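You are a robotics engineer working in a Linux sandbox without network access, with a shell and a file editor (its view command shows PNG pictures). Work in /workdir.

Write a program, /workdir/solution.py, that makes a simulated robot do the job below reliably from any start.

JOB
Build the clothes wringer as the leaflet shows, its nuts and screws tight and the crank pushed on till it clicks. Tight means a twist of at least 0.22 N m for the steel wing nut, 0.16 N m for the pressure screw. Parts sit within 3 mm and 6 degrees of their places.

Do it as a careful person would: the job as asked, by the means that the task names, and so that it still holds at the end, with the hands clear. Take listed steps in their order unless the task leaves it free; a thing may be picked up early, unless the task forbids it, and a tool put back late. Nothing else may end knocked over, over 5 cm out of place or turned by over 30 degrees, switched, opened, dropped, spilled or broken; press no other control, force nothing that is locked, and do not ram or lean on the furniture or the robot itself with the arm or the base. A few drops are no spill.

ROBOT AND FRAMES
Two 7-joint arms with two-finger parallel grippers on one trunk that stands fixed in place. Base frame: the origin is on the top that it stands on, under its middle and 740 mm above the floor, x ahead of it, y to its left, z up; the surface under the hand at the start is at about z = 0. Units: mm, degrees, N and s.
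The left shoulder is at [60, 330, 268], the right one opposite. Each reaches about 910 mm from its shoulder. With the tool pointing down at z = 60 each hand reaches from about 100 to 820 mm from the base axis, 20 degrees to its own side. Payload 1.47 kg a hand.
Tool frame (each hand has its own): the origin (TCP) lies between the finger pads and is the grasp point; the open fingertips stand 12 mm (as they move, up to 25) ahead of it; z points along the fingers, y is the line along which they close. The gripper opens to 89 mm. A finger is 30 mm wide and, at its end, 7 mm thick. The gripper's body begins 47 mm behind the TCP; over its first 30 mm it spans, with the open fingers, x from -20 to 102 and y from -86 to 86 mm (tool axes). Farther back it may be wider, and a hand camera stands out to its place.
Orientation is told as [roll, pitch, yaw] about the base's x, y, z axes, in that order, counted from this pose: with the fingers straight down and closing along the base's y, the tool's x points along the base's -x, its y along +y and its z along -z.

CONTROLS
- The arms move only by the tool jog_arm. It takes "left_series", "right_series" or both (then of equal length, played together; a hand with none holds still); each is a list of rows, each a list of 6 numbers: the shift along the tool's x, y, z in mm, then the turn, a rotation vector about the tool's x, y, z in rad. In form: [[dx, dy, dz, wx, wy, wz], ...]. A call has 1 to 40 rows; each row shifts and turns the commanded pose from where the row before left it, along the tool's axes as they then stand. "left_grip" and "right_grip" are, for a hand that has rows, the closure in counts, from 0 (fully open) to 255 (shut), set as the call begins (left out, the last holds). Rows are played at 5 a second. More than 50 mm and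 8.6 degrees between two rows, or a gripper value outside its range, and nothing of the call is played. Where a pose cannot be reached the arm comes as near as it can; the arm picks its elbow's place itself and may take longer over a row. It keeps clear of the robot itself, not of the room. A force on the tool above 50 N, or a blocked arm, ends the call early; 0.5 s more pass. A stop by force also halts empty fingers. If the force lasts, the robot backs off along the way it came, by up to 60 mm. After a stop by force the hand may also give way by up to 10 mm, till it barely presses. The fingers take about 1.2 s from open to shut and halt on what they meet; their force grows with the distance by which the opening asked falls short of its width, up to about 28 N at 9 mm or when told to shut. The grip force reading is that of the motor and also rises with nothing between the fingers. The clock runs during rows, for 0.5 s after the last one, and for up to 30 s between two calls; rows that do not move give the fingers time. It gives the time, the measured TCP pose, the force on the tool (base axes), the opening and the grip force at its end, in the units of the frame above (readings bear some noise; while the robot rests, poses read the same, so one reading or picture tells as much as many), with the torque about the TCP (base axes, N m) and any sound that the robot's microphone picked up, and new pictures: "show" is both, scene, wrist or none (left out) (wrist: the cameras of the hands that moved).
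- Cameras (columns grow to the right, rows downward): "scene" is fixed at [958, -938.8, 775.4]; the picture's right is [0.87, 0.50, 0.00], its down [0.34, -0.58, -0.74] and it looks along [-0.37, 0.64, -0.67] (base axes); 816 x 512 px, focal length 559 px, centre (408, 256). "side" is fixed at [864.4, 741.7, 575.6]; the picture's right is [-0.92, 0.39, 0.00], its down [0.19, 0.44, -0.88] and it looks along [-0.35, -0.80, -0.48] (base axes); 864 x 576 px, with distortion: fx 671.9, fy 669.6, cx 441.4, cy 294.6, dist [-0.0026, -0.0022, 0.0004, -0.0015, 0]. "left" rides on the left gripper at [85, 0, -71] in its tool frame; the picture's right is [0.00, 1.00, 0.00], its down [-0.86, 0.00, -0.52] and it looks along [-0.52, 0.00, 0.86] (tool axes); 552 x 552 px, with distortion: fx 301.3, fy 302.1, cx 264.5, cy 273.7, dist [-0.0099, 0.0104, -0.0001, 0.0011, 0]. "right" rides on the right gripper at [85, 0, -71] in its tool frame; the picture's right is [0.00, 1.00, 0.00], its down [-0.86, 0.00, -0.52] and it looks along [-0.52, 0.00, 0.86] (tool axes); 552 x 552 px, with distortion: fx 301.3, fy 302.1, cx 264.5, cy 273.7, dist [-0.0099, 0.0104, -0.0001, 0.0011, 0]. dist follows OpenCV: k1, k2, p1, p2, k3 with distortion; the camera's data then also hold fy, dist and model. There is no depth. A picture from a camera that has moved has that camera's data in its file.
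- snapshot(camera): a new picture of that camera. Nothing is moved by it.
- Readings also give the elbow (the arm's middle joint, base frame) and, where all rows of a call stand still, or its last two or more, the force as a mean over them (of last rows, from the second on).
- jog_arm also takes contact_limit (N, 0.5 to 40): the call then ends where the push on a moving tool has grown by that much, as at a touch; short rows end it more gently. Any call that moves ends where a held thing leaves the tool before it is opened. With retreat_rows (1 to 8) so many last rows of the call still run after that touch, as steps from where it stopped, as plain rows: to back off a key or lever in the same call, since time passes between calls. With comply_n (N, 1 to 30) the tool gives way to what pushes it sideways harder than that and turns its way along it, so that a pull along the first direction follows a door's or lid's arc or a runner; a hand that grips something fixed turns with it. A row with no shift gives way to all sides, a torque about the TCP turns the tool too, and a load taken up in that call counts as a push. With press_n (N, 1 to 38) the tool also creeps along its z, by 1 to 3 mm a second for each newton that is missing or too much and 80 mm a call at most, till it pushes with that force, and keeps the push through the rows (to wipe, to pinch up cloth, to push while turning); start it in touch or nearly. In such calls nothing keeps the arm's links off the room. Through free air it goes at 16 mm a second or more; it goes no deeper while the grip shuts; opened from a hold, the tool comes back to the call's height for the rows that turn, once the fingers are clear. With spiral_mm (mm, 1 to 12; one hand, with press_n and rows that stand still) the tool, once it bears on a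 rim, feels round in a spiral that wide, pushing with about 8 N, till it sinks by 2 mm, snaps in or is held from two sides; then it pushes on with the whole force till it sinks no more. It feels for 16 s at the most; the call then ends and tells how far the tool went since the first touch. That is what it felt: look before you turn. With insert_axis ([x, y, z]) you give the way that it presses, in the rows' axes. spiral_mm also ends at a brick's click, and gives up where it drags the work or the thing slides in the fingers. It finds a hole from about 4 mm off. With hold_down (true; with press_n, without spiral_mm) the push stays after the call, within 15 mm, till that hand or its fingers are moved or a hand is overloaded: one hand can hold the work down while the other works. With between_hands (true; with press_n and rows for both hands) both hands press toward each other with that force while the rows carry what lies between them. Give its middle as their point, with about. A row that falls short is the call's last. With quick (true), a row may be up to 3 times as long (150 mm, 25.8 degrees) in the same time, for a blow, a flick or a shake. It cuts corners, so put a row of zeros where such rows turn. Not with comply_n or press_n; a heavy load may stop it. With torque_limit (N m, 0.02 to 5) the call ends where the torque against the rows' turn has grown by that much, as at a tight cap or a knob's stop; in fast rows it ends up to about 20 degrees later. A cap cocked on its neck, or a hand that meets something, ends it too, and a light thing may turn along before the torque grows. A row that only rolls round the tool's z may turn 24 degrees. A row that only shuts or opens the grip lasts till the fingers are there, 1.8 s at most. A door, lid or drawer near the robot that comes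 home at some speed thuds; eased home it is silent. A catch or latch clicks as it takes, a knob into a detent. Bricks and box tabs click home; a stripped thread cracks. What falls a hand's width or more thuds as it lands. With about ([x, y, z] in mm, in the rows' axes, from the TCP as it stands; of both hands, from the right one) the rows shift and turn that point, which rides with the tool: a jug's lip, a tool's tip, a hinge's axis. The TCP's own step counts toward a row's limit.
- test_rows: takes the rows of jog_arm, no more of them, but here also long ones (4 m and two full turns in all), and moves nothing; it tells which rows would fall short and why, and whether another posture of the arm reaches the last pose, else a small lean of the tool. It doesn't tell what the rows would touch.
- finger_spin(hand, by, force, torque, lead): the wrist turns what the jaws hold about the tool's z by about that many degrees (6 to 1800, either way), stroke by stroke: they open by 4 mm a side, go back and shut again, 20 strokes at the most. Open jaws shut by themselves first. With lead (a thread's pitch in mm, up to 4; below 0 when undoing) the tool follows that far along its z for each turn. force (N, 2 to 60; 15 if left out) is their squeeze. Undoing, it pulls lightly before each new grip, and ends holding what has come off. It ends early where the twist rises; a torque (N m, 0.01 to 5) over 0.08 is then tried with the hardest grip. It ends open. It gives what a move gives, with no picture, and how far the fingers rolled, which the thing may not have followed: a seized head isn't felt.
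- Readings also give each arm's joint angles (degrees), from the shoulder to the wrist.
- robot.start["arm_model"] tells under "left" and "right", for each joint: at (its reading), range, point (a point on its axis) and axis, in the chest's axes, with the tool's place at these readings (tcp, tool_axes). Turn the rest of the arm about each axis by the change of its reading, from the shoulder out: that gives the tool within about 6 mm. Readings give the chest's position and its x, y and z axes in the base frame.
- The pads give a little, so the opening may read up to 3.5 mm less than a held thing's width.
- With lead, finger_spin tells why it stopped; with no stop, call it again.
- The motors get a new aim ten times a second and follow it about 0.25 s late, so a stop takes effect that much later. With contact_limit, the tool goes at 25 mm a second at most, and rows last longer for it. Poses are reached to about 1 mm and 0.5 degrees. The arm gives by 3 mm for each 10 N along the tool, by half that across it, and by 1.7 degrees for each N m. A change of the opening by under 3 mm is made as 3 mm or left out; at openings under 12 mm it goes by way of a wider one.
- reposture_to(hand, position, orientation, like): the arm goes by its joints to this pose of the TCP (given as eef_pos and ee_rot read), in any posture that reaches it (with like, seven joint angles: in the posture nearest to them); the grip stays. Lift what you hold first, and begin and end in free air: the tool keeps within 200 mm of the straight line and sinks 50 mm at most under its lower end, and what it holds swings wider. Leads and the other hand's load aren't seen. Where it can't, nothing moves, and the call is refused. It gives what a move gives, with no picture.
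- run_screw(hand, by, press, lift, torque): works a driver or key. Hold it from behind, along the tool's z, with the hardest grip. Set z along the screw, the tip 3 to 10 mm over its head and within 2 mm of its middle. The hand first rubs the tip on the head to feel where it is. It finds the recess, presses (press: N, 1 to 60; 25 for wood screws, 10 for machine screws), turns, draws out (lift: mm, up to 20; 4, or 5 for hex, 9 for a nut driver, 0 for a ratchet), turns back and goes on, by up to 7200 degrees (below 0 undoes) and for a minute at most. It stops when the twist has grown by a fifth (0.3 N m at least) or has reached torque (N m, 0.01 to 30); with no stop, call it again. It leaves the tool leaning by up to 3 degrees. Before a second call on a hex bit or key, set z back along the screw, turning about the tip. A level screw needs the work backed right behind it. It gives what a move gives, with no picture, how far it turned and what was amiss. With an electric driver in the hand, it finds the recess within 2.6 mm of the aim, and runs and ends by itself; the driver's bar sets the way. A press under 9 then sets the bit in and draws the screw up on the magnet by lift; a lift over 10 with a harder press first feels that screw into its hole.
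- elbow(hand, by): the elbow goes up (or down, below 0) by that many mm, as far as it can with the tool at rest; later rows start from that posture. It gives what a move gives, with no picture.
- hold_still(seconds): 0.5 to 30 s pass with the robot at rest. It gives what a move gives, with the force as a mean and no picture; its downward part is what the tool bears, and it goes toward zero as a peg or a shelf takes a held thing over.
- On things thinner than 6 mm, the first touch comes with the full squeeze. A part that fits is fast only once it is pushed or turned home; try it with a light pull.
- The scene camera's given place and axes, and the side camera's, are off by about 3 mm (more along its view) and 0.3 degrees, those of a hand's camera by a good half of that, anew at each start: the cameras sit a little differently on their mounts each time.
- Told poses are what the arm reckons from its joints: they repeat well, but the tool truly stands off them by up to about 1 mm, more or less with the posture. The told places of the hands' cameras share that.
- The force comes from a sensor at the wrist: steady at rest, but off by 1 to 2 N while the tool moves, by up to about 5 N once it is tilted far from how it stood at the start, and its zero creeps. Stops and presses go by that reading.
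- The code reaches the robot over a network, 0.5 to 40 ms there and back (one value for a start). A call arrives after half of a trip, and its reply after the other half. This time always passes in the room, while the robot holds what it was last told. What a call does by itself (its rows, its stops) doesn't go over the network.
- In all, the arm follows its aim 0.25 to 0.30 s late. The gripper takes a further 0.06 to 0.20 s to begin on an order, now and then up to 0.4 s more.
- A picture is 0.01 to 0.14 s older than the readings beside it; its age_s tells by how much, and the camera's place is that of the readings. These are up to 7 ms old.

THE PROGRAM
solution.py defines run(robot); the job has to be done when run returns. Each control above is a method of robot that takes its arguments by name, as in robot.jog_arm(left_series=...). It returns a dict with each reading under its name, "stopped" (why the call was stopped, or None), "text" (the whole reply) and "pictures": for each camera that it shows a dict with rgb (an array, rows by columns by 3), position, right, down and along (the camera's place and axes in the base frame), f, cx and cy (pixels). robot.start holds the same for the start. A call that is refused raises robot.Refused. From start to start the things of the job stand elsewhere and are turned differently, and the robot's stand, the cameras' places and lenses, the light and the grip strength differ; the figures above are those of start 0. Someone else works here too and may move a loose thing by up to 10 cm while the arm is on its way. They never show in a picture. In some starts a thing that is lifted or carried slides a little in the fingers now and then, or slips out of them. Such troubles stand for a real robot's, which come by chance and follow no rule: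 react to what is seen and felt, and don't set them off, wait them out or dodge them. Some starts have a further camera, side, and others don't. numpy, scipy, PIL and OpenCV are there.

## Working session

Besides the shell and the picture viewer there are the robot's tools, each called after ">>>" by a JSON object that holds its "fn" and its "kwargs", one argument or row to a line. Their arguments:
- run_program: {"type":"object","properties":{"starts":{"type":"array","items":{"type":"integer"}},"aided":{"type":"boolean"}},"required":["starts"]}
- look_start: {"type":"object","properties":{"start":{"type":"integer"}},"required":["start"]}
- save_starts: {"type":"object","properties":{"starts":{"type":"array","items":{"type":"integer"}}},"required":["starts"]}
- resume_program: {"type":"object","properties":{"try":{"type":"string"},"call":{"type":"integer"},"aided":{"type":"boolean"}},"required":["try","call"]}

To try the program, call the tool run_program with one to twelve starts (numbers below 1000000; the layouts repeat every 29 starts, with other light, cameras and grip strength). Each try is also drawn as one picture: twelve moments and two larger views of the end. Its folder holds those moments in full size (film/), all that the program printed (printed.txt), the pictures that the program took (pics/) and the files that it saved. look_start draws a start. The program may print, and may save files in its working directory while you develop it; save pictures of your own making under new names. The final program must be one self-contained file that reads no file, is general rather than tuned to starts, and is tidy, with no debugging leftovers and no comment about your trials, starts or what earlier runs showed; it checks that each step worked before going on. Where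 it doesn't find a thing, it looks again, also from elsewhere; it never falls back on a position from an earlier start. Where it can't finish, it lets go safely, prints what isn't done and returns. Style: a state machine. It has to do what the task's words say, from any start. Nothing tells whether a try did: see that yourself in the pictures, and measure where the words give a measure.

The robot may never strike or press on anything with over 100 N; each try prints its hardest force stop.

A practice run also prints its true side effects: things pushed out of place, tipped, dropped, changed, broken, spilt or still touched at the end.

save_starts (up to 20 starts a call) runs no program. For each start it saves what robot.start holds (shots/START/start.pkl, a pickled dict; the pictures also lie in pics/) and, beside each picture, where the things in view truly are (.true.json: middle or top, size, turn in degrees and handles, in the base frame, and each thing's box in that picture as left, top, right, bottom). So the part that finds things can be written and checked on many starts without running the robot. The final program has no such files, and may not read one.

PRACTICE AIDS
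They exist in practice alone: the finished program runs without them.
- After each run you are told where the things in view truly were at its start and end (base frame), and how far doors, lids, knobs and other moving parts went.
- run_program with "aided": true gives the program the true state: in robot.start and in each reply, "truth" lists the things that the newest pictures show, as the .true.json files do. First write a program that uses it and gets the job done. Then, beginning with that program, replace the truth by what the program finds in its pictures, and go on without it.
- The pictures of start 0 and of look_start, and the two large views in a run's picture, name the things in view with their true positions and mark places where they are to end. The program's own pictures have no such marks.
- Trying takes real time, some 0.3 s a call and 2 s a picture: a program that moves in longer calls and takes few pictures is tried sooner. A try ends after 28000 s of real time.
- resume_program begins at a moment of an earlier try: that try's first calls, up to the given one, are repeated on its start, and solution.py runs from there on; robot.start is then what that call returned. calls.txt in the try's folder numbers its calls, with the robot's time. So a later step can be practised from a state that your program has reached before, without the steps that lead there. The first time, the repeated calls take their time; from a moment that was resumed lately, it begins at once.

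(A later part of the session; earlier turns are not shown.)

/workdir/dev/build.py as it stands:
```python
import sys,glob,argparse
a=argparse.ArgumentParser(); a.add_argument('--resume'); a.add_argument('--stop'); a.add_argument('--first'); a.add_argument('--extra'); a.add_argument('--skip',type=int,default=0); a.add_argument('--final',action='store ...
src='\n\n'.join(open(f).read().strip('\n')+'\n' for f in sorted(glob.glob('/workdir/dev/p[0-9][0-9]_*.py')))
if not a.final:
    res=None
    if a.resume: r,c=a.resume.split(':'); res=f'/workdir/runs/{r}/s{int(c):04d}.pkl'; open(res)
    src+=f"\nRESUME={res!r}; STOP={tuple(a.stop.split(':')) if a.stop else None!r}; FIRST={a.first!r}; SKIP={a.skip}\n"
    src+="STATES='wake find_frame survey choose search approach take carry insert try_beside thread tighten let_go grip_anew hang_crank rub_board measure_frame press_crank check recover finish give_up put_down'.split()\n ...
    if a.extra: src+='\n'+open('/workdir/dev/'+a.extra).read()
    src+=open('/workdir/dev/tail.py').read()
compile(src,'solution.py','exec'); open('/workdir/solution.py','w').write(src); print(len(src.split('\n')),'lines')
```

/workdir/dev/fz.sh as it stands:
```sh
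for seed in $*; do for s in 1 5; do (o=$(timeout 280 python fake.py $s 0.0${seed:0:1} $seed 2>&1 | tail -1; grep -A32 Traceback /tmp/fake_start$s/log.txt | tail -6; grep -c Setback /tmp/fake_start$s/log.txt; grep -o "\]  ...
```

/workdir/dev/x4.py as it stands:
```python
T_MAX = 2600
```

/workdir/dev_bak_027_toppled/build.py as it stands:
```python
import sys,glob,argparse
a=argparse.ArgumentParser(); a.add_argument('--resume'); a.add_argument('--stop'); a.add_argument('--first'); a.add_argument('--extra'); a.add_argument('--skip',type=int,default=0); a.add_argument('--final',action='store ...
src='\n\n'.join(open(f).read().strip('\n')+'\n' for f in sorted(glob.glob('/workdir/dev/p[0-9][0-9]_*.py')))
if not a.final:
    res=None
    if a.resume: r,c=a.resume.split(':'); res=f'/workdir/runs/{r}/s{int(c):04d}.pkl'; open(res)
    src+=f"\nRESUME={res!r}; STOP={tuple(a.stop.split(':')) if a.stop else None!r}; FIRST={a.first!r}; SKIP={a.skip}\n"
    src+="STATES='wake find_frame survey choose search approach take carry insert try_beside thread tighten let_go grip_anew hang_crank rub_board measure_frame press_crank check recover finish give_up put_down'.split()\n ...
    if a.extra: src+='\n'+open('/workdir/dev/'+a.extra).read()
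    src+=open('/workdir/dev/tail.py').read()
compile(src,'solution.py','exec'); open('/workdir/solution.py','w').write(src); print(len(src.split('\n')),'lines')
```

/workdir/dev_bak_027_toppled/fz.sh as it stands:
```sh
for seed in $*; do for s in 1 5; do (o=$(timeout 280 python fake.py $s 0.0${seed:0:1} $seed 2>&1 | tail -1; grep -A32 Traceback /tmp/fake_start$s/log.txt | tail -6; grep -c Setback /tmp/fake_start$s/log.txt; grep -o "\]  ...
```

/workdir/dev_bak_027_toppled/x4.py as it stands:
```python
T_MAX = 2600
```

```bash
cd /workdir/dev; bash fz.sh 2 2>&1 | tail -20; python build.py --extra x4.py; rm -rf /workdir/dev_bak_028; cp -r /workdir/dev /workdir/dev_bak_028; df -h /workdir | tail -1
```

```text
END ('finish', None) calls 509 t 889.8000000000516 real 51
7
 20 approach: 21 carry: 19 check: 21 choose: 1 finish: 18 insert: 17 let_go: 1 press_crank: 7 recover: 2 search: 19 take: 4 thread: 4 tighten: 1 wake:
END ('finish', None) calls 543 t 944.7000000000611 real 54
6
 21 approach: 21 carry: 19 check: 22 choose: 1 finish: 21 insert: 19 let_go: 1 press_crank: 6 recover: 2 search: 20 take: 6 thread: 4 tighten: 2 try_beside: 1 wake:
2316 lines
/dev/vda        252G   12G   70G  15% /
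```

>>> {"fn": "run_program", "kwargs": {
  "starts": [146,147,151,153,155,157,158,160,163,164,165,166]
}}

```text
start 146: the program ran to its end; ended at 1493 s after 709 calls; force stops 0; side effects: none; picture: runs/028_start146/film.png
truly, at the start (base frame, mm): wringer frame middle [446.0, -176.0, 104.0], turned 87.0 degrees; drip pan middle [525.0, 43.0, 14.0], turned -180.0 degrees; plain roller middle [531.0, -377.0, 24.0], turned 90.0 degrees; crank roller middle [531.0, -449.0, 24.0], turned 90.0 degrees; brass bearing middle [646.0, -518.0, 14.0], turned 90.0 degrees; saddle block middle [513.0, -510.0, 18.0], turned -95.0 degrees; coil spring middle [603.0, -165.0, 16.0], turned 93.0 degrees; feed board middle [531.0, -583.0, 20.0], turned -180.0 degrees; brass bearing middle [571.0, -518.0, 14.0], turned 90.0 degrees; saddle block middle [455.0, -521.0, 18.0], turned 8.0 degrees; coil spring middle [663.0, -162.0, 16.0], turned 93.0 degrees; feed board middle [592.0, 248.0, 19.0], turned 0.0 degrees; pressure bar middle [525.0, 112.0, 20.0], turned -180.0 degrees; top beam middle [525.0, 181.0, 22.0], turned -180.0 degrees; steel wing nut middle [668.0, -274.0, 14.0], turned 93.0 degrees; pressure screw middle [610.0, -277.0, 29.0], turned 93.0 degrees
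truly, at the end (base frame, mm): wringer frame middle [446.0, -176.0, 104.0], turned 87.0 degrees; drip pan middle [446.0, -175.0, 22.0], turned -93.0 degrees; plain roller middle [447.0, -177.0, 70.0], turned 177.0 degrees; crank roller middle [446.0, -163.0, 110.0], turned 177.0 degrees; brass bearing middle [452.0, -58.0, 66.0], turned 87.0 degrees; saddle block middle [440.0, -294.0, 136.0], turned -93.0 degrees; coil spring middle [440.0, -295.0, 150.0], turned 93.0 degrees; feed board middle [499.0, -179.0, 78.0], turned 87.0 degrees; brass bearing middle [440.0, -294.0, 66.0], turned 87.0 degrees; saddle block middle [452.0, -58.0, 136.0], turned 87.0 degrees; coil spring middle [452.0, -57.0, 150.0], turned 94.0 degrees; feed board middle [393.0, -174.0, 78.0], turned -93.0 degrees; pressure bar middle [445.0, -176.0, 168.0], turned -93.0 degrees; top beam middle [446.0, -177.0, 192.0], turned 87.0 degrees; steel wing nut middle [420.0, -293.0, 210.0], turned 96.0 degrees; pressure screw middle [449.0, -119.0, 201.0], turned 157.0 degrees
END ('finish', None) calls 709 t 1493.5 real 9680

start 147: the program ran to its end; ended at 1434 s after 690 calls; force stops 0; side effects: none; picture: runs/028_start147/film.png
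truly, at the start (base frame, mm): wringer frame middle [447.0, -210.0, 104.0], turned 91.0 degrees; drip pan middle [527.0, 15.0, 14.0], turned -175.0 degrees; plain roller middle [536.0, -424.0, 24.0], turned 86.0 degrees; crank roller middle [531.0, -496.0, 24.0], turned 86.0 degrees; brass bearing middle [642.0, -572.0, 14.0], turned 86.0 degrees; saddle block middle [487.0, -561.0, 18.0], turned 86.0 degrees; coil spring middle [594.0, -204.0, 16.0], turned 92.0 degrees; feed board middle [522.0, -629.0, 20.0], turned 176.0 degrees; brass bearing middle [567.0, -567.0, 14.0], turned 86.0 degrees; saddle block middle [394.0, -546.0, 18.0], turned -164.0 degrees; coil spring middle [654.0, -201.0, 16.0], turned 92.0 degrees; feed board middle [508.0, 225.0, 20.0], turned -175.0 degrees; pressure bar middle [521.0, 84.0, 20.0], turned -175.0 degrees; top beam middle [514.0, 153.0, 22.0], turned -175.0 degrees; steel wing nut middle [658.0, -313.0, 14.0], turned 92.0 degrees; pressure screw middle [600.0, -315.0, 29.0], turned 92.0 degrees
truly, at the end (base frame, mm): wringer frame middle [447.0, -210.0, 104.0], turned 91.0 degrees; drip pan middle [448.0, -211.0, 22.0], turned -89.0 degrees; plain roller middle [448.0, -210.0, 70.0], turned -179.0 degrees; crank roller middle [447.0, -198.0, 110.0], turned -179.0 degrees; brass bearing middle [446.0, -93.0, 66.0], turned 91.0 degrees; saddle block middle [449.0, -329.0, 136.0], turned 91.0 degrees; coil spring middle [450.0, -329.0, 150.0], turned 95.0 degrees; feed board middle [499.0, -209.0, 78.0], turned 91.0 degrees; brass bearing middle [449.0, -329.0, 66.0], turned 91.0 degrees; saddle block middle [445.0, -93.0, 136.0], turned -89.0 degrees; coil spring middle [446.0, -94.0, 150.0], turned 100.0 degrees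; feed board middle [394.0, -211.0, 78.0], turned 91.0 degrees; pressure bar middle [447.0, -210.0, 168.0], turned -89.0 degrees; top beam middle [447.0, -209.0, 192.0], turned -89.0 degrees; steel wing nut middle [465.0, -92.0, 210.0], turned -47.0 degrees; pressure screw middle [447.0, -151.0, 201.0], turned -20.0 degrees
END ('finish', None) calls 690 t 1434.4 real 9439

start 151: the program ran to its end; ended at 1512 s after 732 calls; force stops 0; side effects: none; picture: runs/028_start151/film.png
truly, at the start (base frame, mm): wringer frame middle [450.0, -214.0, 104.0], turned 81.0 degrees; drip pan middle [551.0, 12.0, 14.0], turned -176.0 degrees; plain roller middle [516.0, -434.0, 24.0], turned 93.0 degrees; crank roller middle [519.0, -506.0, 24.0], turned 93.0 degrees; brass bearing middle [638.0, -569.0, 14.0], turned 93.0 degrees; saddle block middle [483.0, -576.0, 18.0], turned 93.0 degrees; coil spring middle [612.0, -206.0, 16.0], turned 86.0 degrees; feed board middle [526.0, -639.0, 20.0], turned -177.0 degrees; brass bearing middle [563.0, -572.0, 14.0], turned 93.0 degrees; saddle block middle [408.0, -580.0, 18.0], turned 93.0 degrees; coil spring middle [672.0, -210.0, 16.0], turned 86.0 degrees; feed board middle [484.0, 245.0, 22.0], turned 168.0 degrees; pressure bar middle [546.0, 81.0, 20.0], turned -176.0 degrees; top beam middle [542.0, 150.0, 22.0], turned -176.0 degrees; steel wing nut middle [664.0, -322.0, 14.0], turned 86.0 degrees; pressure screw middle [606.0, -318.0, 29.0], turned 86.0 degrees
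truly, at the end (base frame, mm): wringer frame middle [450.0, -214.0, 104.0], turned 81.0 degrees; drip pan middle [451.0, -214.0, 22.0], turned -99.0 degrees; plain roller middle [449.0, -213.0, 70.0], turned 171.0 degrees; crank roller middle [453.0, -201.0, 110.0], turned 171.0 degrees; brass bearing middle [468.0, -98.0, 66.0], turned 81.0 degrees; saddle block middle [432.0, -331.0, 136.0], turned 81.0 degrees; coil spring middle [433.0, -331.0, 150.0], turned 74.0 degrees; feed board middle [502.0, -223.0, 78.0], turned 81.0 degrees; brass bearing middle [432.0, -331.0, 66.0], turned 81.0 degrees; saddle block middle [468.0, -98.0, 136.0], turned 81.0 degrees; coil spring middle [469.0, -98.0, 150.0], turned 73.0 degrees; feed board middle [398.0, -206.0, 78.0], turned 81.0 degrees; pressure bar middle [451.0, -214.0, 168.0], turned -99.0 degrees; top beam middle [451.0, -213.0, 192.0], turned -99.0 degrees; steel wing nut middle [412.0, -327.0, 210.0], turned 91.0 degrees; pressure screw middle [460.0, -156.0, 201.0], turned 150.0 degrees
END ('finish', None) calls 732 t 1512.2 real 9887

start 153: the program ran to its end; ended at 1561 s after 716 calls; force stops 0; side effects: none; picture: runs/028_start153/film.png
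truly, at the start (base frame, mm): wringer frame middle [441.0, -11.0, 104.0], turned 87.0 degrees; drip pan middle [520.0, 204.0, 14.0], turned -179.0 degrees; plain roller middle [530.0, -228.0, 24.0], turned 95.0 degrees; crank roller middle [536.0, -300.0, 24.0], turned 95.0 degrees; brass bearing middle [656.0, -359.0, 14.0], turned 95.0 degrees; saddle block middle [501.0, -372.0, 18.0], turned 95.0 degrees; coil spring middle [607.0, -10.0, 16.0], turned 91.0 degrees; feed board middle [512.0, -464.0, 22.0], turned -14.0 degrees; brass bearing middle [581.0, -365.0, 14.0], turned 95.0 degrees; saddle block middle [427.0, -378.0, 18.0], turned 95.0 degrees; coil spring middle [667.0, -9.0, 16.0], turned 91.0 degrees; feed board middle [516.0, 415.0, 20.0], turned -179.0 degrees; pressure bar middle [519.0, 273.0, 20.0], turned -179.0 degrees; top beam middle [517.0, 342.0, 22.0], turned -179.0 degrees; steel wing nut middle [669.0, -121.0, 14.0], turned 91.0 degrees; pressure screw middle [611.0, -122.0, 29.0], turned 91.0 degrees
truly, at the end (base frame, mm): wringer frame middle [441.0, -10.0, 104.0], turned 87.0 degrees; drip pan middle [441.0, -9.0, 22.0], turned 88.0 degrees; plain roller middle [442.0, -11.0, 70.0], turned 177.0 degrees; crank roller middle [441.0, 2.0, 110.0], turned 177.0 degrees; brass bearing middle [447.0, 107.0, 66.0], turned 87.0 degrees; saddle block middle [435.0, -129.0, 136.0], turned 87.0 degrees; coil spring middle [436.0, -128.0, 150.0], turned 89.0 degrees; feed board middle [493.0, -13.0, 78.0], turned 87.0 degrees; brass bearing middle [435.0, -129.0, 66.0], turned 87.0 degrees; saddle block middle [447.0, 107.0, 136.0], turned -93.0 degrees; coil spring middle [448.0, 108.0, 150.0], turned 88.0 degrees; feed board middle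 [389.0, -8.0, 78.0], turned 87.0 degrees; pressure bar middle [440.0, -11.0, 168.0], turned 87.0 degrees; top beam middle [441.0, -10.0, 192.0], turned 87.0 degrees; steel wing nut middle [415.0, -127.0, 210.0], turned 126.0 degrees; pressure screw middle [439.0, -68.0, 201.0], turned 154.0 degrees
END ('finish', None) calls 716 t 1561.0 real 10125

start 155: the program ran to its end; ended at 1513 s after 731 calls; force stops 0; side effects: none; picture: runs/028_start155/film.png
truly, at the start (base frame, mm): wringer frame middle [444.0, -209.0, 104.0], turned 88.0 degrees; drip pan middle [516.0, 6.0, 14.0], turned -179.0 degrees; plain roller middle [536.0, -433.0, 24.0], turned 86.0 degrees; crank roller middle [531.0, -505.0, 24.0], turned 86.0 degrees; brass bearing middle [645.0, -622.0, 14.0], turned 154.0 degrees; saddle block middle [484.0, -596.0, 18.0], turned 81.0 degrees; coil spring middle [600.0, -208.0, 16.0], turned 90.0 degrees; feed board middle [466.0, -663.0, 22.0], turned 176.0 degrees; brass bearing middle [567.0, -576.0, 14.0], turned 86.0 degrees; saddle block middle [412.0, -566.0, 18.0], turned 86.0 degrees; coil spring middle [660.0, -208.0, 16.0], turned 90.0 degrees; feed board middle [512.0, 217.0, 20.0], turned -179.0 degrees; pressure bar middle [514.0, 75.0, 20.0], turned -179.0 degrees; top beam middle [513.0, 144.0, 22.0], turned -179.0 degrees; steel wing nut middle [660.0, -320.0, 14.0], turned 90.0 degrees; pressure screw middle [602.0, -320.0, 29.0], turned 90.0 degrees
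truly, at the end (base frame, mm): wringer frame middle [444.0, -209.0, 104.0], turned 88.0 degrees; drip pan middle [443.0, -209.0, 22.0], turned -92.0 degrees; plain roller middle [445.0, -209.0, 70.0], turned 178.0 degrees; crank roller middle [444.0, -196.0, 110.0], turned 178.0 degrees; brass bearing middle [450.0, -91.0, 66.0], turned -92.0 degrees; saddle block middle [439.0, -327.0, 136.0], turned 88.0 degrees; coil spring middle [439.0, -327.0, 150.0], turned 85.0 degrees; feed board middle [496.0, -210.0, 78.0], turned -92.0 degrees; brass bearing middle [440.0, -327.0, 66.0], turned 88.0 degrees; saddle block middle [449.0, -92.0, 136.0], turned 88.0 degrees; coil spring middle [450.0, -91.0, 150.0], turned 87.0 degrees; feed board middle [392.0, -207.0, 78.0], turned 88.0 degrees; pressure bar middle [444.0, -209.0, 168.0], turned -92.0 degrees; top beam middle [444.0, -208.0, 192.0], turned -92.0 degrees; steel wing nut middle [419.0, -326.0, 210.0], turned 98.0 degrees; pressure screw middle [446.0, -150.0, 201.0], turned 157.0 degrees
END ('finish', None) calls 731 t 1512.6 real 9830

start 157: the program ran to its end; ended at 1490 s after 709 calls; force stops 0; side effects: none; picture: runs/028_start157/film.png
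truly, at the start (base frame, mm): wringer frame middle [442.0, -217.0, 104.0], turned 93.0 degrees; drip pan middle [551.0, 8.0, 14.0], turned -175.0 degrees; plain roller middle [525.0, -426.0, 24.0], turned 90.0 degrees; crank roller middle [525.0, -496.0, 24.0], turned 90.0 degrees; brass bearing middle [648.0, -558.0, 14.0], turned 93.0 degrees; saddle block middle [504.0, -549.0, 18.0], turned -96.0 degrees; coil spring middle [616.0, -215.0, 16.0], turned 92.0 degrees; feed board middle [466.0, -664.0, 22.0], turned -9.0 degrees; brass bearing middle [565.0, -565.0, 14.0], turned 90.0 degrees; saddle block middle [399.0, -570.0, 18.0], turned -99.0 degrees; coil spring middle [675.0, -213.0, 16.0], turned 92.0 degrees; feed board middle [530.0, 218.0, 20.0], turned -175.0 degrees; pressure bar middle [544.0, 77.0, 20.0], turned -175.0 degrees; top beam middle [537.0, 145.0, 22.0], turned -175.0 degrees; steel wing nut middle [680.0, -324.0, 14.0], turned 92.0 degrees; pressure screw middle [622.0, -327.0, 29.0], turned 92.0 degrees
truly, at the end (base frame, mm): wringer frame middle [442.0, -217.0, 104.0], turned 93.0 degrees; drip pan middle [442.0, -217.0, 22.0], turned -87.0 degrees; plain roller middle [441.0, -218.0, 70.0], turned -177.0 degrees; crank roller middle [442.0, -204.0, 110.0], turned -177.0 degrees; brass bearing middle [434.0, -100.0, 66.0], turned 93.0 degrees; saddle block middle [448.0, -335.0, 136.0], turned -87.0 degrees; coil spring middle [447.0, -334.0, 150.0], turned 91.0 degrees; feed board middle [494.0, -214.0, 78.0], turned 93.0 degrees; brass bearing middle [448.0, -335.0, 66.0], turned 93.0 degrees; saddle block middle [434.0, -100.0, 136.0], turned 93.0 degrees; coil spring middle [434.0, -99.0, 150.0], turned 98.0 degrees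; feed board middle [390.0, -219.0, 78.0], turned 93.0 degrees; pressure bar middle [441.0, -217.0, 168.0], turned -87.0 degrees; top beam middle [442.0, -217.0, 192.0], turned -86.0 degrees; steel wing nut middle [429.0, -336.0, 210.0], turned -74.0 degrees; pressure screw middle [438.0, -159.0, 201.0], turned -32.0 degrees
END ('finish', None) calls 709 t 1489.6 real 9826

start 158: the program ran to its end; ended at 1519 s after 722 calls; force stops 0; side effects: none; picture: runs/028_start158/film.png
truly, at the start (base frame, mm): wringer frame middle [452.0, -219.0, 104.0], turned 92.0 degrees; drip pan middle [516.0, 8.0, 14.0], turned 174.0 degrees; plain roller middle [544.0, -426.0, 24.0], turned 88.0 degrees; crank roller middle [541.0, -498.0, 24.0], turned 88.0 degrees; brass bearing middle [654.0, -570.0, 14.0], turned 88.0 degrees; saddle block middle [517.0, -555.0, 18.0], turned 15.0 degrees; coil spring middle [600.0, -208.0, 16.0], turned 90.0 degrees; feed board middle [538.0, -632.0, 20.0], turned 178.0 degrees; brass bearing middle [579.0, -568.0, 14.0], turned 88.0 degrees; saddle block middle [425.0, -563.0, 18.0], turned 88.0 degrees; coil spring middle [660.0, -208.0, 16.0], turned 90.0 degrees; feed board middle [538.0, 218.0, 20.0], turned 174.0 degrees; pressure bar middle [523.0, 76.0, 20.0], turned 174.0 degrees; top beam middle [531.0, 145.0, 22.0], turned 174.0 degrees; steel wing nut middle [660.0, -320.0, 14.0], turned 90.0 degrees; pressure screw middle [602.0, -320.0, 29.0], turned 90.0 degrees
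truly, at the end (base frame, mm): wringer frame middle [452.0, -219.0, 104.0], turned 92.0 degrees; drip pan middle [452.0, -219.0, 22.0], turned -88.0 degrees; plain roller middle [451.0, -220.0, 70.0], turned -178.0 degrees; crank roller middle [451.0, -207.0, 110.0], turned -178.0 degrees; brass bearing middle [448.0, -102.0, 66.0], turned 92.0 degrees; saddle block middle [447.0, -102.0, 136.0], turned 92.0 degrees; coil spring middle [455.0, -337.0, 150.0], turned 95.0 degrees; feed board middle [505.0, -218.0, 78.0], turned 92.0 degrees; brass bearing middle [456.0, -338.0, 66.0], turned 92.0 degrees; saddle block middle [456.0, -338.0, 136.0], turned 92.0 degrees; coil spring middle [447.0, -101.0, 150.0], turned 94.0 degrees; feed board middle [399.0, -222.0, 78.0], turned 92.0 degrees; pressure bar middle [452.0, -219.0, 168.0], turned -88.0 degrees; top beam middle [451.0, -220.0, 192.0], turned -88.0 degrees; steel wing nut middle [467.0, -101.0, 210.0], turned 133.0 degrees; pressure screw middle [449.0, -162.0, 201.0], turned 160.0 degrees
END ('finish', None) calls 722 t 1519.1 real 10006

start 160: the program ran to its end; ended at 1487 s after 710 calls; force stops 0; side effects: none; picture: runs/028_start160/film.png
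truly, at the start (base frame, mm): wringer frame middle [458.0, -202.0, 104.0], turned -82.0 degrees; drip pan middle [525.0, 4.0, 14.0], turned -180.0 degrees; plain roller middle [490.0, -444.0, 24.0], turned 100.0 degrees; crank roller middle [502.0, -515.0, 24.0], turned 100.0 degrees; brass bearing middle [627.0, -563.0, 14.0], turned 100.0 degrees; saddle block middle [474.0, -589.0, 18.0], turned 100.0 degrees; coil spring middle [610.0, -204.0, 16.0], turned 90.0 degrees; feed board middle [524.0, -647.0, 20.0], turned -170.0 degrees; brass bearing middle [553.0, -576.0, 14.0], turned 100.0 degrees; saddle block middle [400.0, -602.0, 18.0], turned 100.0 degrees; coil spring middle [670.0, -205.0, 16.0], turned 90.0 degrees; feed board middle [480.0, 226.0, 22.0], turned 0.0 degrees; pressure bar middle [525.0, 73.0, 20.0], turned 180.0 degrees; top beam middle [525.0, 142.0, 22.0], turned -180.0 degrees; steel wing nut middle [670.0, -317.0, 14.0], turned 90.0 degrees; pressure screw middle [612.0, -316.0, 29.0], turned 90.0 degrees
truly, at the end (base frame, mm): wringer frame middle [458.0, -202.0, 104.0], turned -82.0 degrees; drip pan middle [458.0, -203.0, 22.0], turned -82.0 degrees; plain roller middle [457.0, -203.0, 70.0], turned -172.0 degrees; crank roller middle [457.0, -190.0, 110.0], turned -172.0 degrees; brass bearing middle [442.0, -86.0, 66.0], turned 98.0 degrees; saddle block middle [474.0, -320.0, 136.0], turned 98.0 degrees; coil spring middle [474.0, -320.0, 150.0], turned 100.0 degrees; feed board middle [510.0, -196.0, 78.0], turned 98.0 degrees; brass bearing middle [473.0, -319.0, 66.0], turned 98.0 degrees; saddle block middle [443.0, -86.0, 136.0], turned 98.0 degrees; coil spring middle [443.0, -86.0, 150.0], turned 93.0 degrees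; feed board middle [406.0, -210.0, 78.0], turned -82.0 degrees; pressure bar middle [459.0, -203.0, 168.0], turned -82.0 degrees; top beam middle [458.0, -202.0, 192.0], turned -82.0 degrees; steel wing nut middle [454.0, -322.0, 210.0], turned 104.0 degrees; pressure screw middle [450.0, -144.0, 201.0], turned 154.0 degrees
END ('finish', None) calls 710 t 1486.6 real 9607

start 163: the program ran to its end; ended at 1573 s after 755 calls; force stops 0; side effects: none; picture: runs/028_start163/film.png
truly, at the start (base frame, mm): wringer frame middle [462.0, -197.0, 104.0], turned 93.0 degrees; drip pan middle [507.0, 5.0, 14.0], turned 179.0 degrees; plain roller middle [532.0, -436.0, 24.0], turned 89.0 degrees; crank roller middle [530.0, -508.0, 24.0], turned 89.0 degrees; brass bearing middle [636.0, -574.0, 14.0], turned 137.0 degrees; saddle block middle [510.0, -574.0, 18.0], turned -5.0 degrees; coil spring middle [599.0, -204.0, 16.0], turned 88.0 degrees; feed board middle [528.0, -642.0, 20.0], turned 179.0 degrees; brass bearing middle [569.0, -578.0, 14.0], turned 89.0 degrees; saddle block middle [414.0, -574.0, 18.0], turned 89.0 degrees; coil spring middle [659.0, -206.0, 16.0], turned 88.0 degrees; feed board middle [512.0, 216.0, 20.0], turned 179.0 degrees; pressure bar middle [509.0, 74.0, 20.0], turned 179.0 degrees; top beam middle [510.0, 143.0, 22.0], turned 179.0 degrees; steel wing nut middle [656.0, -317.0, 14.0], turned 88.0 degrees; pressure screw middle [598.0, -316.0, 29.0], turned 88.0 degrees
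truly, at the end (base frame, mm): wringer frame middle [461.0, -197.0, 104.0], turned 93.0 degrees; drip pan middle [461.0, -196.0, 22.0], turned 93.0 degrees; plain roller middle [461.0, -198.0, 70.0], turned -177.0 degrees; crank roller middle [460.0, -184.0, 110.0], turned -177.0 degrees; brass bearing middle [455.0, -79.0, 66.0], turned 93.0 degrees; saddle block middle [455.0, -79.0, 136.0], turned 93.0 degrees; coil spring middle [469.0, -316.0, 150.0], turned 89.0 degrees; feed board middle [514.0, -194.0, 78.0], turned 93.0 degrees; brass bearing middle [468.0, -315.0, 66.0], turned 93.0 degrees; saddle block middle [468.0, -315.0, 136.0], turned 93.0 degrees; coil spring middle [454.0, -79.0, 150.0], turned 93.0 degrees; feed board middle [409.0, -200.0, 78.0], turned 93.0 degrees; pressure bar middle [461.0, -197.0, 168.0], turned -87.0 degrees; top beam middle [461.0, -196.0, 192.0], turned -87.0 degrees; steel wing nut middle [448.0, -315.0, 210.0], turned 103.0 degrees; pressure screw middle [458.0, -138.0, 201.0], turned 163.0 degrees
END ('finish', None) calls 755 t 1573.0 real 10439

start 164: the program ran to its end; ended at 1418 s after 673 calls; force stops 0; side effects: none; picture: runs/028_start164/film.png
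truly, at the start (base frame, mm): wringer frame middle [451.0, -224.0, 104.0], turned 90.0 degrees; drip pan middle [525.0, 4.0, 14.0], turned 180.0 degrees; plain roller middle [522.0, -441.0, 24.0], turned 88.0 degrees; crank roller middle [520.0, -513.0, 24.0], turned 88.0 degrees; brass bearing middle [632.0, -586.0, 14.0], turned 88.0 degrees; saddle block middle [477.0, -580.0, 18.0], turned 88.0 degrees; coil spring middle [609.0, -201.0, 16.0], turned 85.0 degrees; feed board middle [515.0, -647.0, 20.0], turned 178.0 degrees; brass bearing middle [557.0, -583.0, 14.0], turned 88.0 degrees; saddle block middle [402.0, -578.0, 18.0], turned 88.0 degrees; coil spring middle [669.0, -206.0, 16.0], turned 85.0 degrees; feed board middle [505.0, 235.0, 22.0], turned 10.0 degrees; pressure bar middle [525.0, 73.0, 20.0], turned 180.0 degrees; top beam middle [525.0, 142.0, 22.0], turned 180.0 degrees; steel wing nut middle [660.0, -318.0, 14.0], turned 85.0 degrees; pressure screw middle [602.0, -313.0, 29.0], turned 85.0 degrees
truly, at the end (base frame, mm): wringer frame middle [451.0, -224.0, 104.0], turned 90.0 degrees; drip pan middle [451.0, -224.0, 22.0], turned -90.0 degrees; plain roller middle [452.0, -224.0, 70.0], turned 180.0 degrees; crank roller middle [450.0, -211.0, 110.0], turned 180.0 degrees; brass bearing middle [452.0, -105.0, 66.0], turned 90.0 degrees; saddle block middle [450.0, -342.0, 136.0], turned 90.0 degrees; coil spring middle [451.0, -343.0, 150.0], turned 80.0 degrees; feed board middle [503.0, -225.0, 78.0], turned 90.0 degrees; brass bearing middle [451.0, -342.0, 66.0], turned 90.0 degrees; saddle block middle [451.0, -106.0, 136.0], turned 90.0 degrees; coil spring middle [452.0, -106.0, 150.0], turned 81.0 degrees; feed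 board middle [399.0, -224.0, 78.0], turned -90.0 degrees; pressure bar middle [451.0, -224.0, 168.0], turned -90.0 degrees; top beam middle [452.0, -224.0, 192.0], turned -90.0 degrees; steel wing nut middle [431.0, -342.0, 210.0], turned 99.0 degrees; pressure screw middle [452.0, -166.0, 201.0], turned 157.0 degrees
END ('finish', None) calls 673 t 1418.2 real 9374

start 165: the program ran to its end; ended at 1478 s after 710 calls; force stops 0; side effects: none; picture: runs/028_start165/film.png
truly, at the start (base frame, mm): wringer frame middle [441.0, -224.0, 104.0], turned 94.0 degrees; drip pan middle [517.0, -4.0, 14.0], turned -179.0 degrees; plain roller middle [547.0, -429.0, 24.0], turned 91.0 degrees; crank roller middle [548.0, -501.0, 24.0], turned 91.0 degrees; brass bearing middle [664.0, -569.0, 14.0], turned 91.0 degrees; saddle block middle [519.0, -563.0, 18.0], turned -13.0 degrees; coil spring middle [609.0, -208.0, 16.0], turned 88.0 degrees; feed board middle [607.0, -622.0, 19.0], turned 1.0 degrees; brass bearing middle [589.0, -569.0, 14.0], turned 91.0 degrees; saddle block middle [434.0, -571.0, 18.0], turned 91.0 degrees; coil spring middle [669.0, -210.0, 16.0], turned 88.0 degrees; feed board middle [512.0, 207.0, 20.0], turned -179.0 degrees; pressure bar middle [500.0, 61.0, 20.0], turned -175.0 degrees; top beam middle [514.0, 134.0, 22.0], turned -179.0 degrees; steel wing nut middle [665.0, -322.0, 14.0], turned 88.0 degrees; pressure screw middle [607.0, -320.0, 29.0], turned 88.0 degrees
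truly, at the end (base frame, mm): wringer frame middle [441.0, -224.0, 104.0], turned 94.0 degrees; drip pan middle [442.0, -224.0, 22.0], turned -86.0 degrees; plain roller middle [442.0, -224.0, 70.0], turned -176.0 degrees; crank roller middle [440.0, -211.0, 110.0], turned -176.0 degrees; brass bearing middle [434.0, -106.0, 66.0], turned -86.0 degrees; saddle block middle [433.0, -106.0, 136.0], turned 94.0 degrees; coil spring middle [449.0, -343.0, 150.0], turned 89.0 degrees; feed board middle [493.0, -220.0, 78.0], turned -86.0 degrees; brass bearing middle [449.0, -342.0, 66.0], turned 94.0 degrees; saddle block middle [449.0, -342.0, 136.0], turned 94.0 degrees; coil spring middle [432.0, -105.0, 150.0], turned 91.0 degrees; feed board middle [389.0, -227.0, 78.0], turned 94.0 degrees; pressure bar middle [441.0, -224.0, 168.0], turned -86.0 degrees; top beam middle [441.0, -224.0, 192.0], turned -86.0 degrees; steel wing nut middle [429.0, -343.0, 210.0], turned 105.0 degrees; pressure screw middle [437.0, -166.0, 201.0], turned 164.0 degrees
END ('finish', None) calls 710 t 1478.2 real 9612

start 166: the program ran to its end; ended at 1520 s after 733 calls; force stops 0; side effects: none; picture: runs/028_start166/film.png
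truly, at the start (base frame, mm): wringer frame middle [446.0, -211.0, 104.0], turned 86.0 degrees; drip pan middle [510.0, 12.0, 14.0], turned 179.0 degrees; plain roller middle [533.0, -423.0, 24.0], turned 87.0 degrees; crank roller middle [529.0, -495.0, 24.0], turned 87.0 degrees; brass bearing middle [640.0, -569.0, 14.0], turned 87.0 degrees; saddle block middle [485.0, -559.0, 18.0], turned 87.0 degrees; coil spring middle [600.0, -208.0, 16.0], turned 90.0 degrees; feed board middle [557.0, -643.0, 21.0], turned 164.0 degrees; brass bearing middle [565.0, -564.0, 14.0], turned 87.0 degrees; saddle block middle [410.0, -555.0, 18.0], turned 87.0 degrees; coil spring middle [660.0, -208.0, 16.0], turned 90.0 degrees; feed board middle [512.0, 223.0, 20.0], turned 179.0 degrees; pressure bar middle [510.0, 81.0, 20.0], turned 179.0 degrees; top beam middle [511.0, 150.0, 22.0], turned 179.0 degrees; steel wing nut middle [660.0, -320.0, 14.0], turned 90.0 degrees; pressure screw middle [602.0, -320.0, 29.0], turned 90.0 degrees
truly, at the end (base frame, mm): wringer frame middle [446.0, -211.0, 104.0], turned 86.0 degrees; drip pan middle [446.0, -211.0, 22.0], turned -94.0 degrees; plain roller middle [445.0, -212.0, 70.0], turned 176.0 degrees; crank roller middle [448.0, -198.0, 110.0], turned 176.0 degrees; brass bearing middle [453.0, -93.0, 66.0], turned 86.0 degrees; saddle block middle [454.0, -94.0, 136.0], turned -94.0 degrees; coil spring middle [438.0, -330.0, 150.0], turned 87.0 degrees; feed board middle [499.0, -214.0, 78.0], turned 86.0 degrees; brass bearing middle [438.0, -329.0, 66.0], turned 86.0 degrees; saddle block middle [439.0, -329.0, 136.0], turned 86.0 degrees; coil spring middle [454.0, -94.0, 150.0], turned 87.0 degrees; feed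 board middle [393.0, -207.0, 78.0], turned 86.0 degrees; pressure bar middle [446.0, -211.0, 168.0], turned -93.0 degrees; top beam middle [446.0, -210.0, 192.0], turned -94.0 degrees; steel wing nut middle [474.0, -94.0, 210.0], turned 120.0 degrees; pressure screw middle [449.0, -152.0, 201.0], turned 156.0 degrees
END ('finish', None) calls 733 t 1519.5 real 9872
```

```bash
cd /workdir/runs; for s in 146 147 151 153 155 157 158 160 163 164 165 166; do echo "== $s"; grep -n "Setback\|Not done\|does not seem\|Traceback\|leant\|heard\|No .* is to be" 028_start$s/log.txt | cut -c1-190; grep -o "\] [a-z_]*:" 028_start$s/log.txt | sort | uniq -c | tr -d '\n]' | tr -s ' '; echo; done
```

```text
== 146
42:Setback: the right arm was stopped: stopped in row 4 (right hand): the held thing left the tool; the commanded pose is now the measured one
574:Setback: the right arm was stopped: stopped in row 4 (right hand): the held thing left the tool; the commanded pose is now the measured one
782:   #702 jog_arm  ['heard: snap']
 21 approach: 19 carry: 20 check: 22 choose: 1 find_frame: 1 finish: 1 hang_crank: 20 insert: 19 let_go: 1 press_crank: 2 recover: 2 search: 1 survey: 21 take: 4 thread: 4 tighten: 1 try_beside: 1 wake:
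== 147
785:   #681 jog_arm  ['heard: snap']
 18 approach: 18 carry: 19 check: 19 choose: 1 find_frame: 1 finish: 25 insert: 18 let_go: 1 press_crank: 1 survey: 18 take: 4 thread: 4 tighten: 7 try_beside: 1 wake:
== 151
824:   #724 jog_arm  ['heard: snap']
 19 approach: 19 carry: 20 check: 20 choose: 1 find_frame: 1 finish: 1 hang_crank: 24 insert: 19 let_go: 1 press_crank: 1 survey: 19 take: 4 thread: 4 tighten: 5 try_beside: 1 wake:
== 153
784:   #706 jog_arm  ['heard: snap']
 18 approach: 18 carry: 20 check: 19 choose: 1 find_frame: 1 finish: 1 hang_crank: 23 insert: 18 let_go: 1 press_crank: 1 survey: 18 take: 5 thread: 4 tighten: 5 try_beside: 1 wake:
== 155
830:   #724 jog_arm  ['heard: snap']
 18 approach: 18 carry: 21 check: 19 choose: 1 find_frame: 1 finish: 1 hang_crank: 26 insert: 18 let_go: 1 press_crank: 1 rub_board: 1 survey: 18 take: 4 thread: 4 tighten: 8 try_beside: 1 wake:
== 157
789:   #700 jog_arm  ['heard: snap']
 18 approach: 18 carry: 20 check: 19 choose: 1 find_frame: 1 finish: 1 hang_crank: 21 insert: 18 let_go: 1 press_crank: 1 survey: 18 take: 4 thread: 4 tighten: 3 try_beside: 1 wake:
== 158
800:   #706 jog_arm  ['heard: snap']
 19 approach: 19 carry: 21 check: 20 choose: 1 find_frame: 1 finish: 2 hang_crank: 23 insert: 19 let_go: 1 press_crank: 1 survey: 19 take: 5 thread: 4 tighten: 4 try_beside: 1 wake:
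== 160
798:   #701 jog_arm  ['heard: snap']
 19 approach: 19 carry: 20 check: 20 choose: 1 find_frame: 1 finish: 1 hang_crank: 23 insert: 19 let_go: 1 press_crank: 1 survey: 19 take: 4 thread: 4 tighten: 4 try_beside: 1 wake:
== 163
859:   #745 jog_arm  ['heard: snap']
 18 approach: 18 carry: 19 check: 19 choose: 1 find_frame: 1 finish: 28 insert: 18 let_go: 1 press_crank: 1 survey: 18 take: 8 thread: 4 tighten: 10 try_beside: 1 wake:
== 164
758:   #665 jog_arm  ['heard: snap']
 18 approach: 18 carry: 20 check: 19 choose: 1 find_frame: 1 finish: 1 hang_crank: 22 insert: 18 let_go: 1 press_crank: 1 survey: 18 take: 4 thread: 4 tighten: 4 try_beside: 1 wake:
== 165
113:Setback: the fingers met something beside the bearing
409:Setback: the nut is no longer where it was
796:   #702 jog_arm  ['heard: snap']
 22 approach: 19 carry: 20 check: 23 choose: 1 find_frame: 1 finish: 1 hang_crank: 21 insert: 19 let_go: 1 press_crank: 2 recover: 2 search: 1 survey: 20 take: 4 thread: 4 tighten: 2 try_beside: 1 wake:
== 166
77:Setback: the right arm was stopped: stopped in row 4 (right hand): the held thing left the tool; the commanded pose is now the measured one
832:   #726 jog_arm  ['heard: snap']
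 19 approach: 18 carry: 20 check: 20 choose: 1 find_frame: 1 finish: 1 hang_crank: 26 insert: 18 let_go: 1 press_crank: 1 recover: 1 search: 1 survey: 19 take: 4 thread: 4 tighten: 8 try_beside: 1 wake:
```

```bash
cd /workdir/runs; for s in 146 147 151 153 155 157 158 160 163 164 165 166; do echo "== $s"; grep "INSPECT" 028_start$s/log.txt | grep "nut\|screw\|crank like\|board" | cut -c1-120; done | head -130
```

```text
== 146
    INSPECT right wing nut like 1.19 [ 0.07 -1.09 -0.35 -0.01 -0.12  0.17]
    INSPECT left wing nut like 0.86 [ 0.   -0.04  0.7  -0.04 -1.34 -0.22]
    INSPECT right pressure screw like 0.71 [-0.46 -1.04 -1.93 -1.16 -1.37  0.61]
    INSPECT left pressure screw like 0.94 [-0.01  0.97 -1.38  0.34 -1.02 -1.06]
    INSPECT near feed board like 0.83 [-0.3   0.9   0.03  0.54  0.55 -0.15]
    INSPECT far feed board like 1.10 [-0.05  0.2   0.59  0.01  0.15 -0.  ]
    INSPECT crank like 0.80 [ 0.48  0.54  0.56 11.9   3.37  3.31]
    INSPECT crank like 0.85 [ 1.67 -0.13  0.28  0.34  0.78  4.99]
    INSPECT crank like 0.87 [ 0.44 -0.39  0.59 -1.36 -0.01 -0.67]
== 147
    INSPECT right wing nut like 1.12 [-0.18 -1.42 -0.51  0.21 -0.62  0.43]
    INSPECT left wing nut like 1.33 [ 0.54 -0.19 -0.21 -0.   -0.93  0.24]
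    INSPECT right pressure screw like 1.33 [-0.48 -0.08 -1.62 -0.07 -0.96 -0.13]
    INSPECT left pressure screw like 1.14 [ 0.22  0.9  -1.26  1.03  1.03  0.83]
    INSPECT near feed board like 0.90 [-0.76  0.84  0.15  0.25  0.01  0.04]
    INSPECT far feed board like 1.10 [ 0.76 -0.13  0.41  0.45 -0.44  0.12]
    INSPECT crank like 0.98 [3.52 0.25 0.3  1.57 2.16 5.51]
    INSPECT crank like 0.86 [ 0.47 -0.03 -0.26  0.21 -0.26 -0.85]
== 151
    INSPECT right wing nut like 1.16 [ 0.35 -0.99  0.68  1.46 -0.04  0.06]
    INSPECT left wing nut like 1.15 [-0.39 -0.18 -0.8  -0.15  0.31  0.77]
    INSPECT right pressure screw like 0.83 [-0.44  0.46 -0.93  0.94 -0.71 -0.52]
    INSPECT left pressure screw like 0.87 [ 0.09  1.26 -0.35  1.76 -0.57 -0.46]
    INSPECT near feed board like 0.53 [-0.14 -0.94  1.3   0.38 -0.08  0.31]
    INSPECT far feed board like 1.07 [ 0.48  0.35  0.14  0.71 -0.18 -0.07]
    INSPECT crank like 0.91 [ 1.55  0.09 -0.48 11.41  3.47  3.33]
    INSPECT crank like 0.88 [ 2.06 -0.19 -0.13  2.2   1.88  4.58]
    INSPECT crank like 0.85 [-0.42 -0.1   0.26  1.21 -0.63 -0.82]
== 153
    INSPECT right wing nut like 0.78 [ 0.25 -0.57  0.73 -0.07  0.89 -0.19]
    INSPECT left wing nut like 1.08 [ 0.06  0.42 -0.17  0.7   0.81 -0.56]
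    INSPECT right pressure screw like 1.14 [-0.14  1.27  0.67  1.67 -1.7  -0.27]
    INSPECT left pressure screw like 0.75 [-0.58 -0.88 -2.48  0.4  -1.72  1.35]
    INSPECT near feed board like 0.89 [-1.2   0.29 -0.8   0.06 -0.22  0.26]
    INSPECT far feed board like 1.04 [-0.24  0.81  0.04  0.39 -0.43  0.01]
    INSPECT crank like 1.09 [ 1.34  0.21 -0.5   6.36  2.75  3.08]
    INSPECT crank like 0.92 [ 2.09  0.2  -0.03  0.3   1.38  4.6 ]
    INSPECT crank like 1.12 [ 0.41 -0.35 -0.06  0.47  0.01  0.36]
== 155
    INSPECT right wing nut like 0.92 [-0.14 -0.92  0.61  0.66 -0.99  0.89]
    INSPECT left wing nut like 1.26 [-0.69 -0.3   0.55  0.57  0.41  1.04]
    INSPECT right pressure screw like 0.77 [ 0.3  -2.08 -0.01 -1.37 -0.15  0.56]
    INSPECT left pressure screw like 0.73 [-0.69 -0.99 -0.82 -0.88 -1.46  1.2 ]
    INSPECT near feed board like 0.92 [ 0.24 -0.26  4.21  0.41 -1.8   0.68]
    INSPECT near feed board like 0.88 [ 0.05 -1.46  0.33  0.82 -0.31  0.25]
    INSPECT far feed board like 1.13 [ 0.29 -0.    0.22  0.27 -0.34  0.06]
    INSPECT crank like 0.90 [ 2.16  0.47  0.23 11.75  3.55  3.63]
    INSPECT crank like 0.88 [ 3.09 -0.1   0.09  0.42  0.82  5.84]
    INSPECT crank like 0.87 [ 0.13  0.02  0.21  0.47 -0.05 -0.82]
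== 157
    INSPECT right wing nut like 0.81 [ 0.07  1.01  0.58 -0.12  1.13  0.68]
    INSPECT left wing nut like 1.22 [-0.69 -0.22 -0.39  0.22  0.38  0.86]
    INSPECT right pressure screw like 1.21 [-0.38 -0.05 -1.25  0.23 -0.11 -0.3 ]
    INSPECT left pressure screw like 1.17 [ 0.29 -0.39 -1.38 -0.69  0.05  0.58]
    INSPECT near feed board like 0.56 [ 0.5   0.06  1.22  0.05 -0.27 -0.19]
    INSPECT far feed board like 0.97 [ 0.44 -0.48  0.36  0.16 -0.35 -0.15]
    INSPECT crank like 0.85 [ 3.25 -0.12 -1.01 12.31  2.57  4.14]
    INSPECT crank like 0.83 [ 3.05  0.34 -0.49  1.12  2.81  4.11]
    INSPECT crank like 0.84 [ 0.35 -0.18  0.19  1.77 -0.18 -0.85]
== 158
    INSPECT right wing nut like 0.84 [-0.26 -0.43  0.73 -0.23 -0.37  0.2 ]
    INSPECT left wing nut like 1.26 [-0.49 -0.05 -0.09  0.74  0.64  0.68]
    INSPECT right pressure screw like 0.75 [-0.39 -0.14 -1.54  0.05 -0.37 -0.5 ]
    INSPECT left pressure screw like 0.78 [ 0.58  0.94 -1.57  1.42 -0.83 -0.72]
    INSPECT near feed board like 0.87 [-1.77  0.59  1.29  0.14  0.43 -0.1 ]
    INSPECT far feed board like 1.02 [ 0.51 -0.99  1.1   0.45 -0.31  0.19]
    INSPECT crank like 0.89 [3.07 0.16 0.44 4.47 2.99 5.47]
    INSPECT crank like 0.81 [ 2.83 -0.31 -0.44  3.46  3.37  4.31]
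    INSPECT crank like 0.83 [ 0.1  -0.09 -0.2   3.37 -0.07 -0.99]
    INSPECT crank like 0.82 [-0.02 -0.33  0.1   2.92 -0.03 -1.25]
== 160
    INSPECT right wing nut like 0.89 [ 0.07 -0.58  0.29  0.03  0.04  1.08]
    INSPECT left wing nut like 1.20 [ 0.02 -0.34 -0.33  0.72  1.17  1.09]
    INSPECT right pressure screw like 1.27 [-0.17 -0.69 -0.01 -0.19 -0.02 -0.02]
    INSPECT left pressure screw like 1.30 [-0.15  0.73 -0.91  0.91 -0.47 -0.2 ]
    INSPECT near feed board like 1.06 [-1.13  0.85  0.88 -0.01 -0.03 -0.05]
    INSPECT far feed board like 1.04 [-0.61  0.47  0.87  0.24  0.09 -0.07]
    INSPECT crank like 0.89 [ 1.72  0.18 -0.78  7.29  2.48  3.9 ]
    INSPECT crank like 0.89 [ 1.19  0.34 -0.78  3.12  1.96  4.78]
    INSPECT crank like 0.83 [ 0.09 -0.13  0.14  2.    0.33 -1.01]
== 163
    INSPECT right wing nut like 1.10 [ 0.32 -1.15  0.12  0.93  0.1   0.08]
    INSPECT left wing nut like 1.07 [-0.45 -1.43  0.14 -0.75  0.16  1.15]
    INSPECT right pressure screw like 1.03 [-0.68 -0.49 -1.04 -0.21 -0.41  0.17]
    INSPECT left pressure screw like 0.74 [-0.17 -1.17 -2.16 -0.8  -1.53  1.03]
    INSPECT near feed board like 0.90 [0.23 0.23 0.68 0.13 0.23 0.11]
    INSPECT far feed board like 1.05 [ 0.82 -0.09  0.49  0.36 -0.28  0.33]
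    INSPECT crank like 0.98 [ 3.39  0.38  0.26 -2.11  1.11  6.16]
    INSPECT crank like 0.87 [-0.16 -0.38  0.6   1.93 -0.09 -1.15]
== 164
    INSPECT right wing nut like 0.92 [-0.03 -1.    0.59  0.26 -1.03  0.44]
    INSPECT left wing nut like 1.31 [-0.44 -0.32 -0.    0.08  0.83  0.85]
    INSPECT right pressure screw like 0.95 [-0.35 -0.85 -1.29 -0.36 -0.52 -0.02]
    INSPECT left pressure screw like 0.81 [ 0.19  0.83 -1.71  1.14 -0.83 -0.95]
    INSPECT near feed board like 0.84 [-1.07  0.46  0.53 -0.2   0.2  -0.04]
    INSPECT far feed board like 1.10 [-0.26  0.56  0.76  0.23  0.13 -0.07]
    INSPECT crank like 0.91 [ 2.39  0.29 -0.31  6.32  4.27  4.1 ]
    INSPECT crank like 0.87 [ 2.32  0.47 -0.68  2.4   3.09  4.91]
    INSPECT crank like 0.87 [ 0.13  0.17 -0.51  0.69  0.59 -1.26]
== 165
    INSPECT right wing nut like 0.88 [ 0.4  -1.07  0.42 -0.26  0.54  0.71]
    INSPECT left wing nut like 0.93 [ 0.17 -0.24  0.22 -0.89  0.85 -0.27]
    INSPECT right pressure screw like 1.33 [-0.13 -0.78 -1.42 -0.17 -0.13  0.06]
    INSPECT left pressure screw like 0.89 [ 0.03 -1.84 -2.13 -1.26 -3.16  0.94]
    INSPECT near feed board like 0.91 [-0.74 -0.02  0.47  0.36 -0.02 -0.05]
    INSPECT far feed board like 1.09 [-1.05 -0.34  0.2   0.14  0.    0.1 ]
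    INSPECT crank like 0.91 [1.67 0.26 0.23 5.75 2.94 4.16]
    INSPECT crank like 0.86 [ 2.5  -0.21  0.43  2.32  1.9   3.98]
    INSPECT crank like 0.80 [ 0.87 -0.17  0.61  1.57 -0.44 -0.86]
== 166
    INSPECT right wing nut like 1.19 [ 0.17 -1.37 -0.82  0.33 -0.46  0.54]
    INSPECT left wing nut like 1.31 [-0.02  0.23 -0.5   0.38  1.28  0.89]
    INSPECT right pressure screw like 0.83 [ 0.12  0.58 -1.58  0.47 -0.96 -0.38]
    INSPECT left pressure screw like 0.71 [-0.41 -1.18 -1.71 -1.09 -1.28  1.01]
    INSPECT near feed board like 0.90 [ 1.72 -1.72  0.95  0.41  0.1   0.14]
    INSPECT far feed board like 1.09 [ 0.39 -0.51  0.82  0.6  -0.11  0.23]
    INSPECT crank like 0.88 [ 1.51  0.44 -0.88  8.76  2.94  3.69]
    INSPECT crank like 0.85 [ 3.1  -0.14  0.19  1.34 -0.33  5.83]
    INSPECT crank like 0.83 [ 0.12 -0.03 -0.13 -0.78  0.39 -0.74]
```

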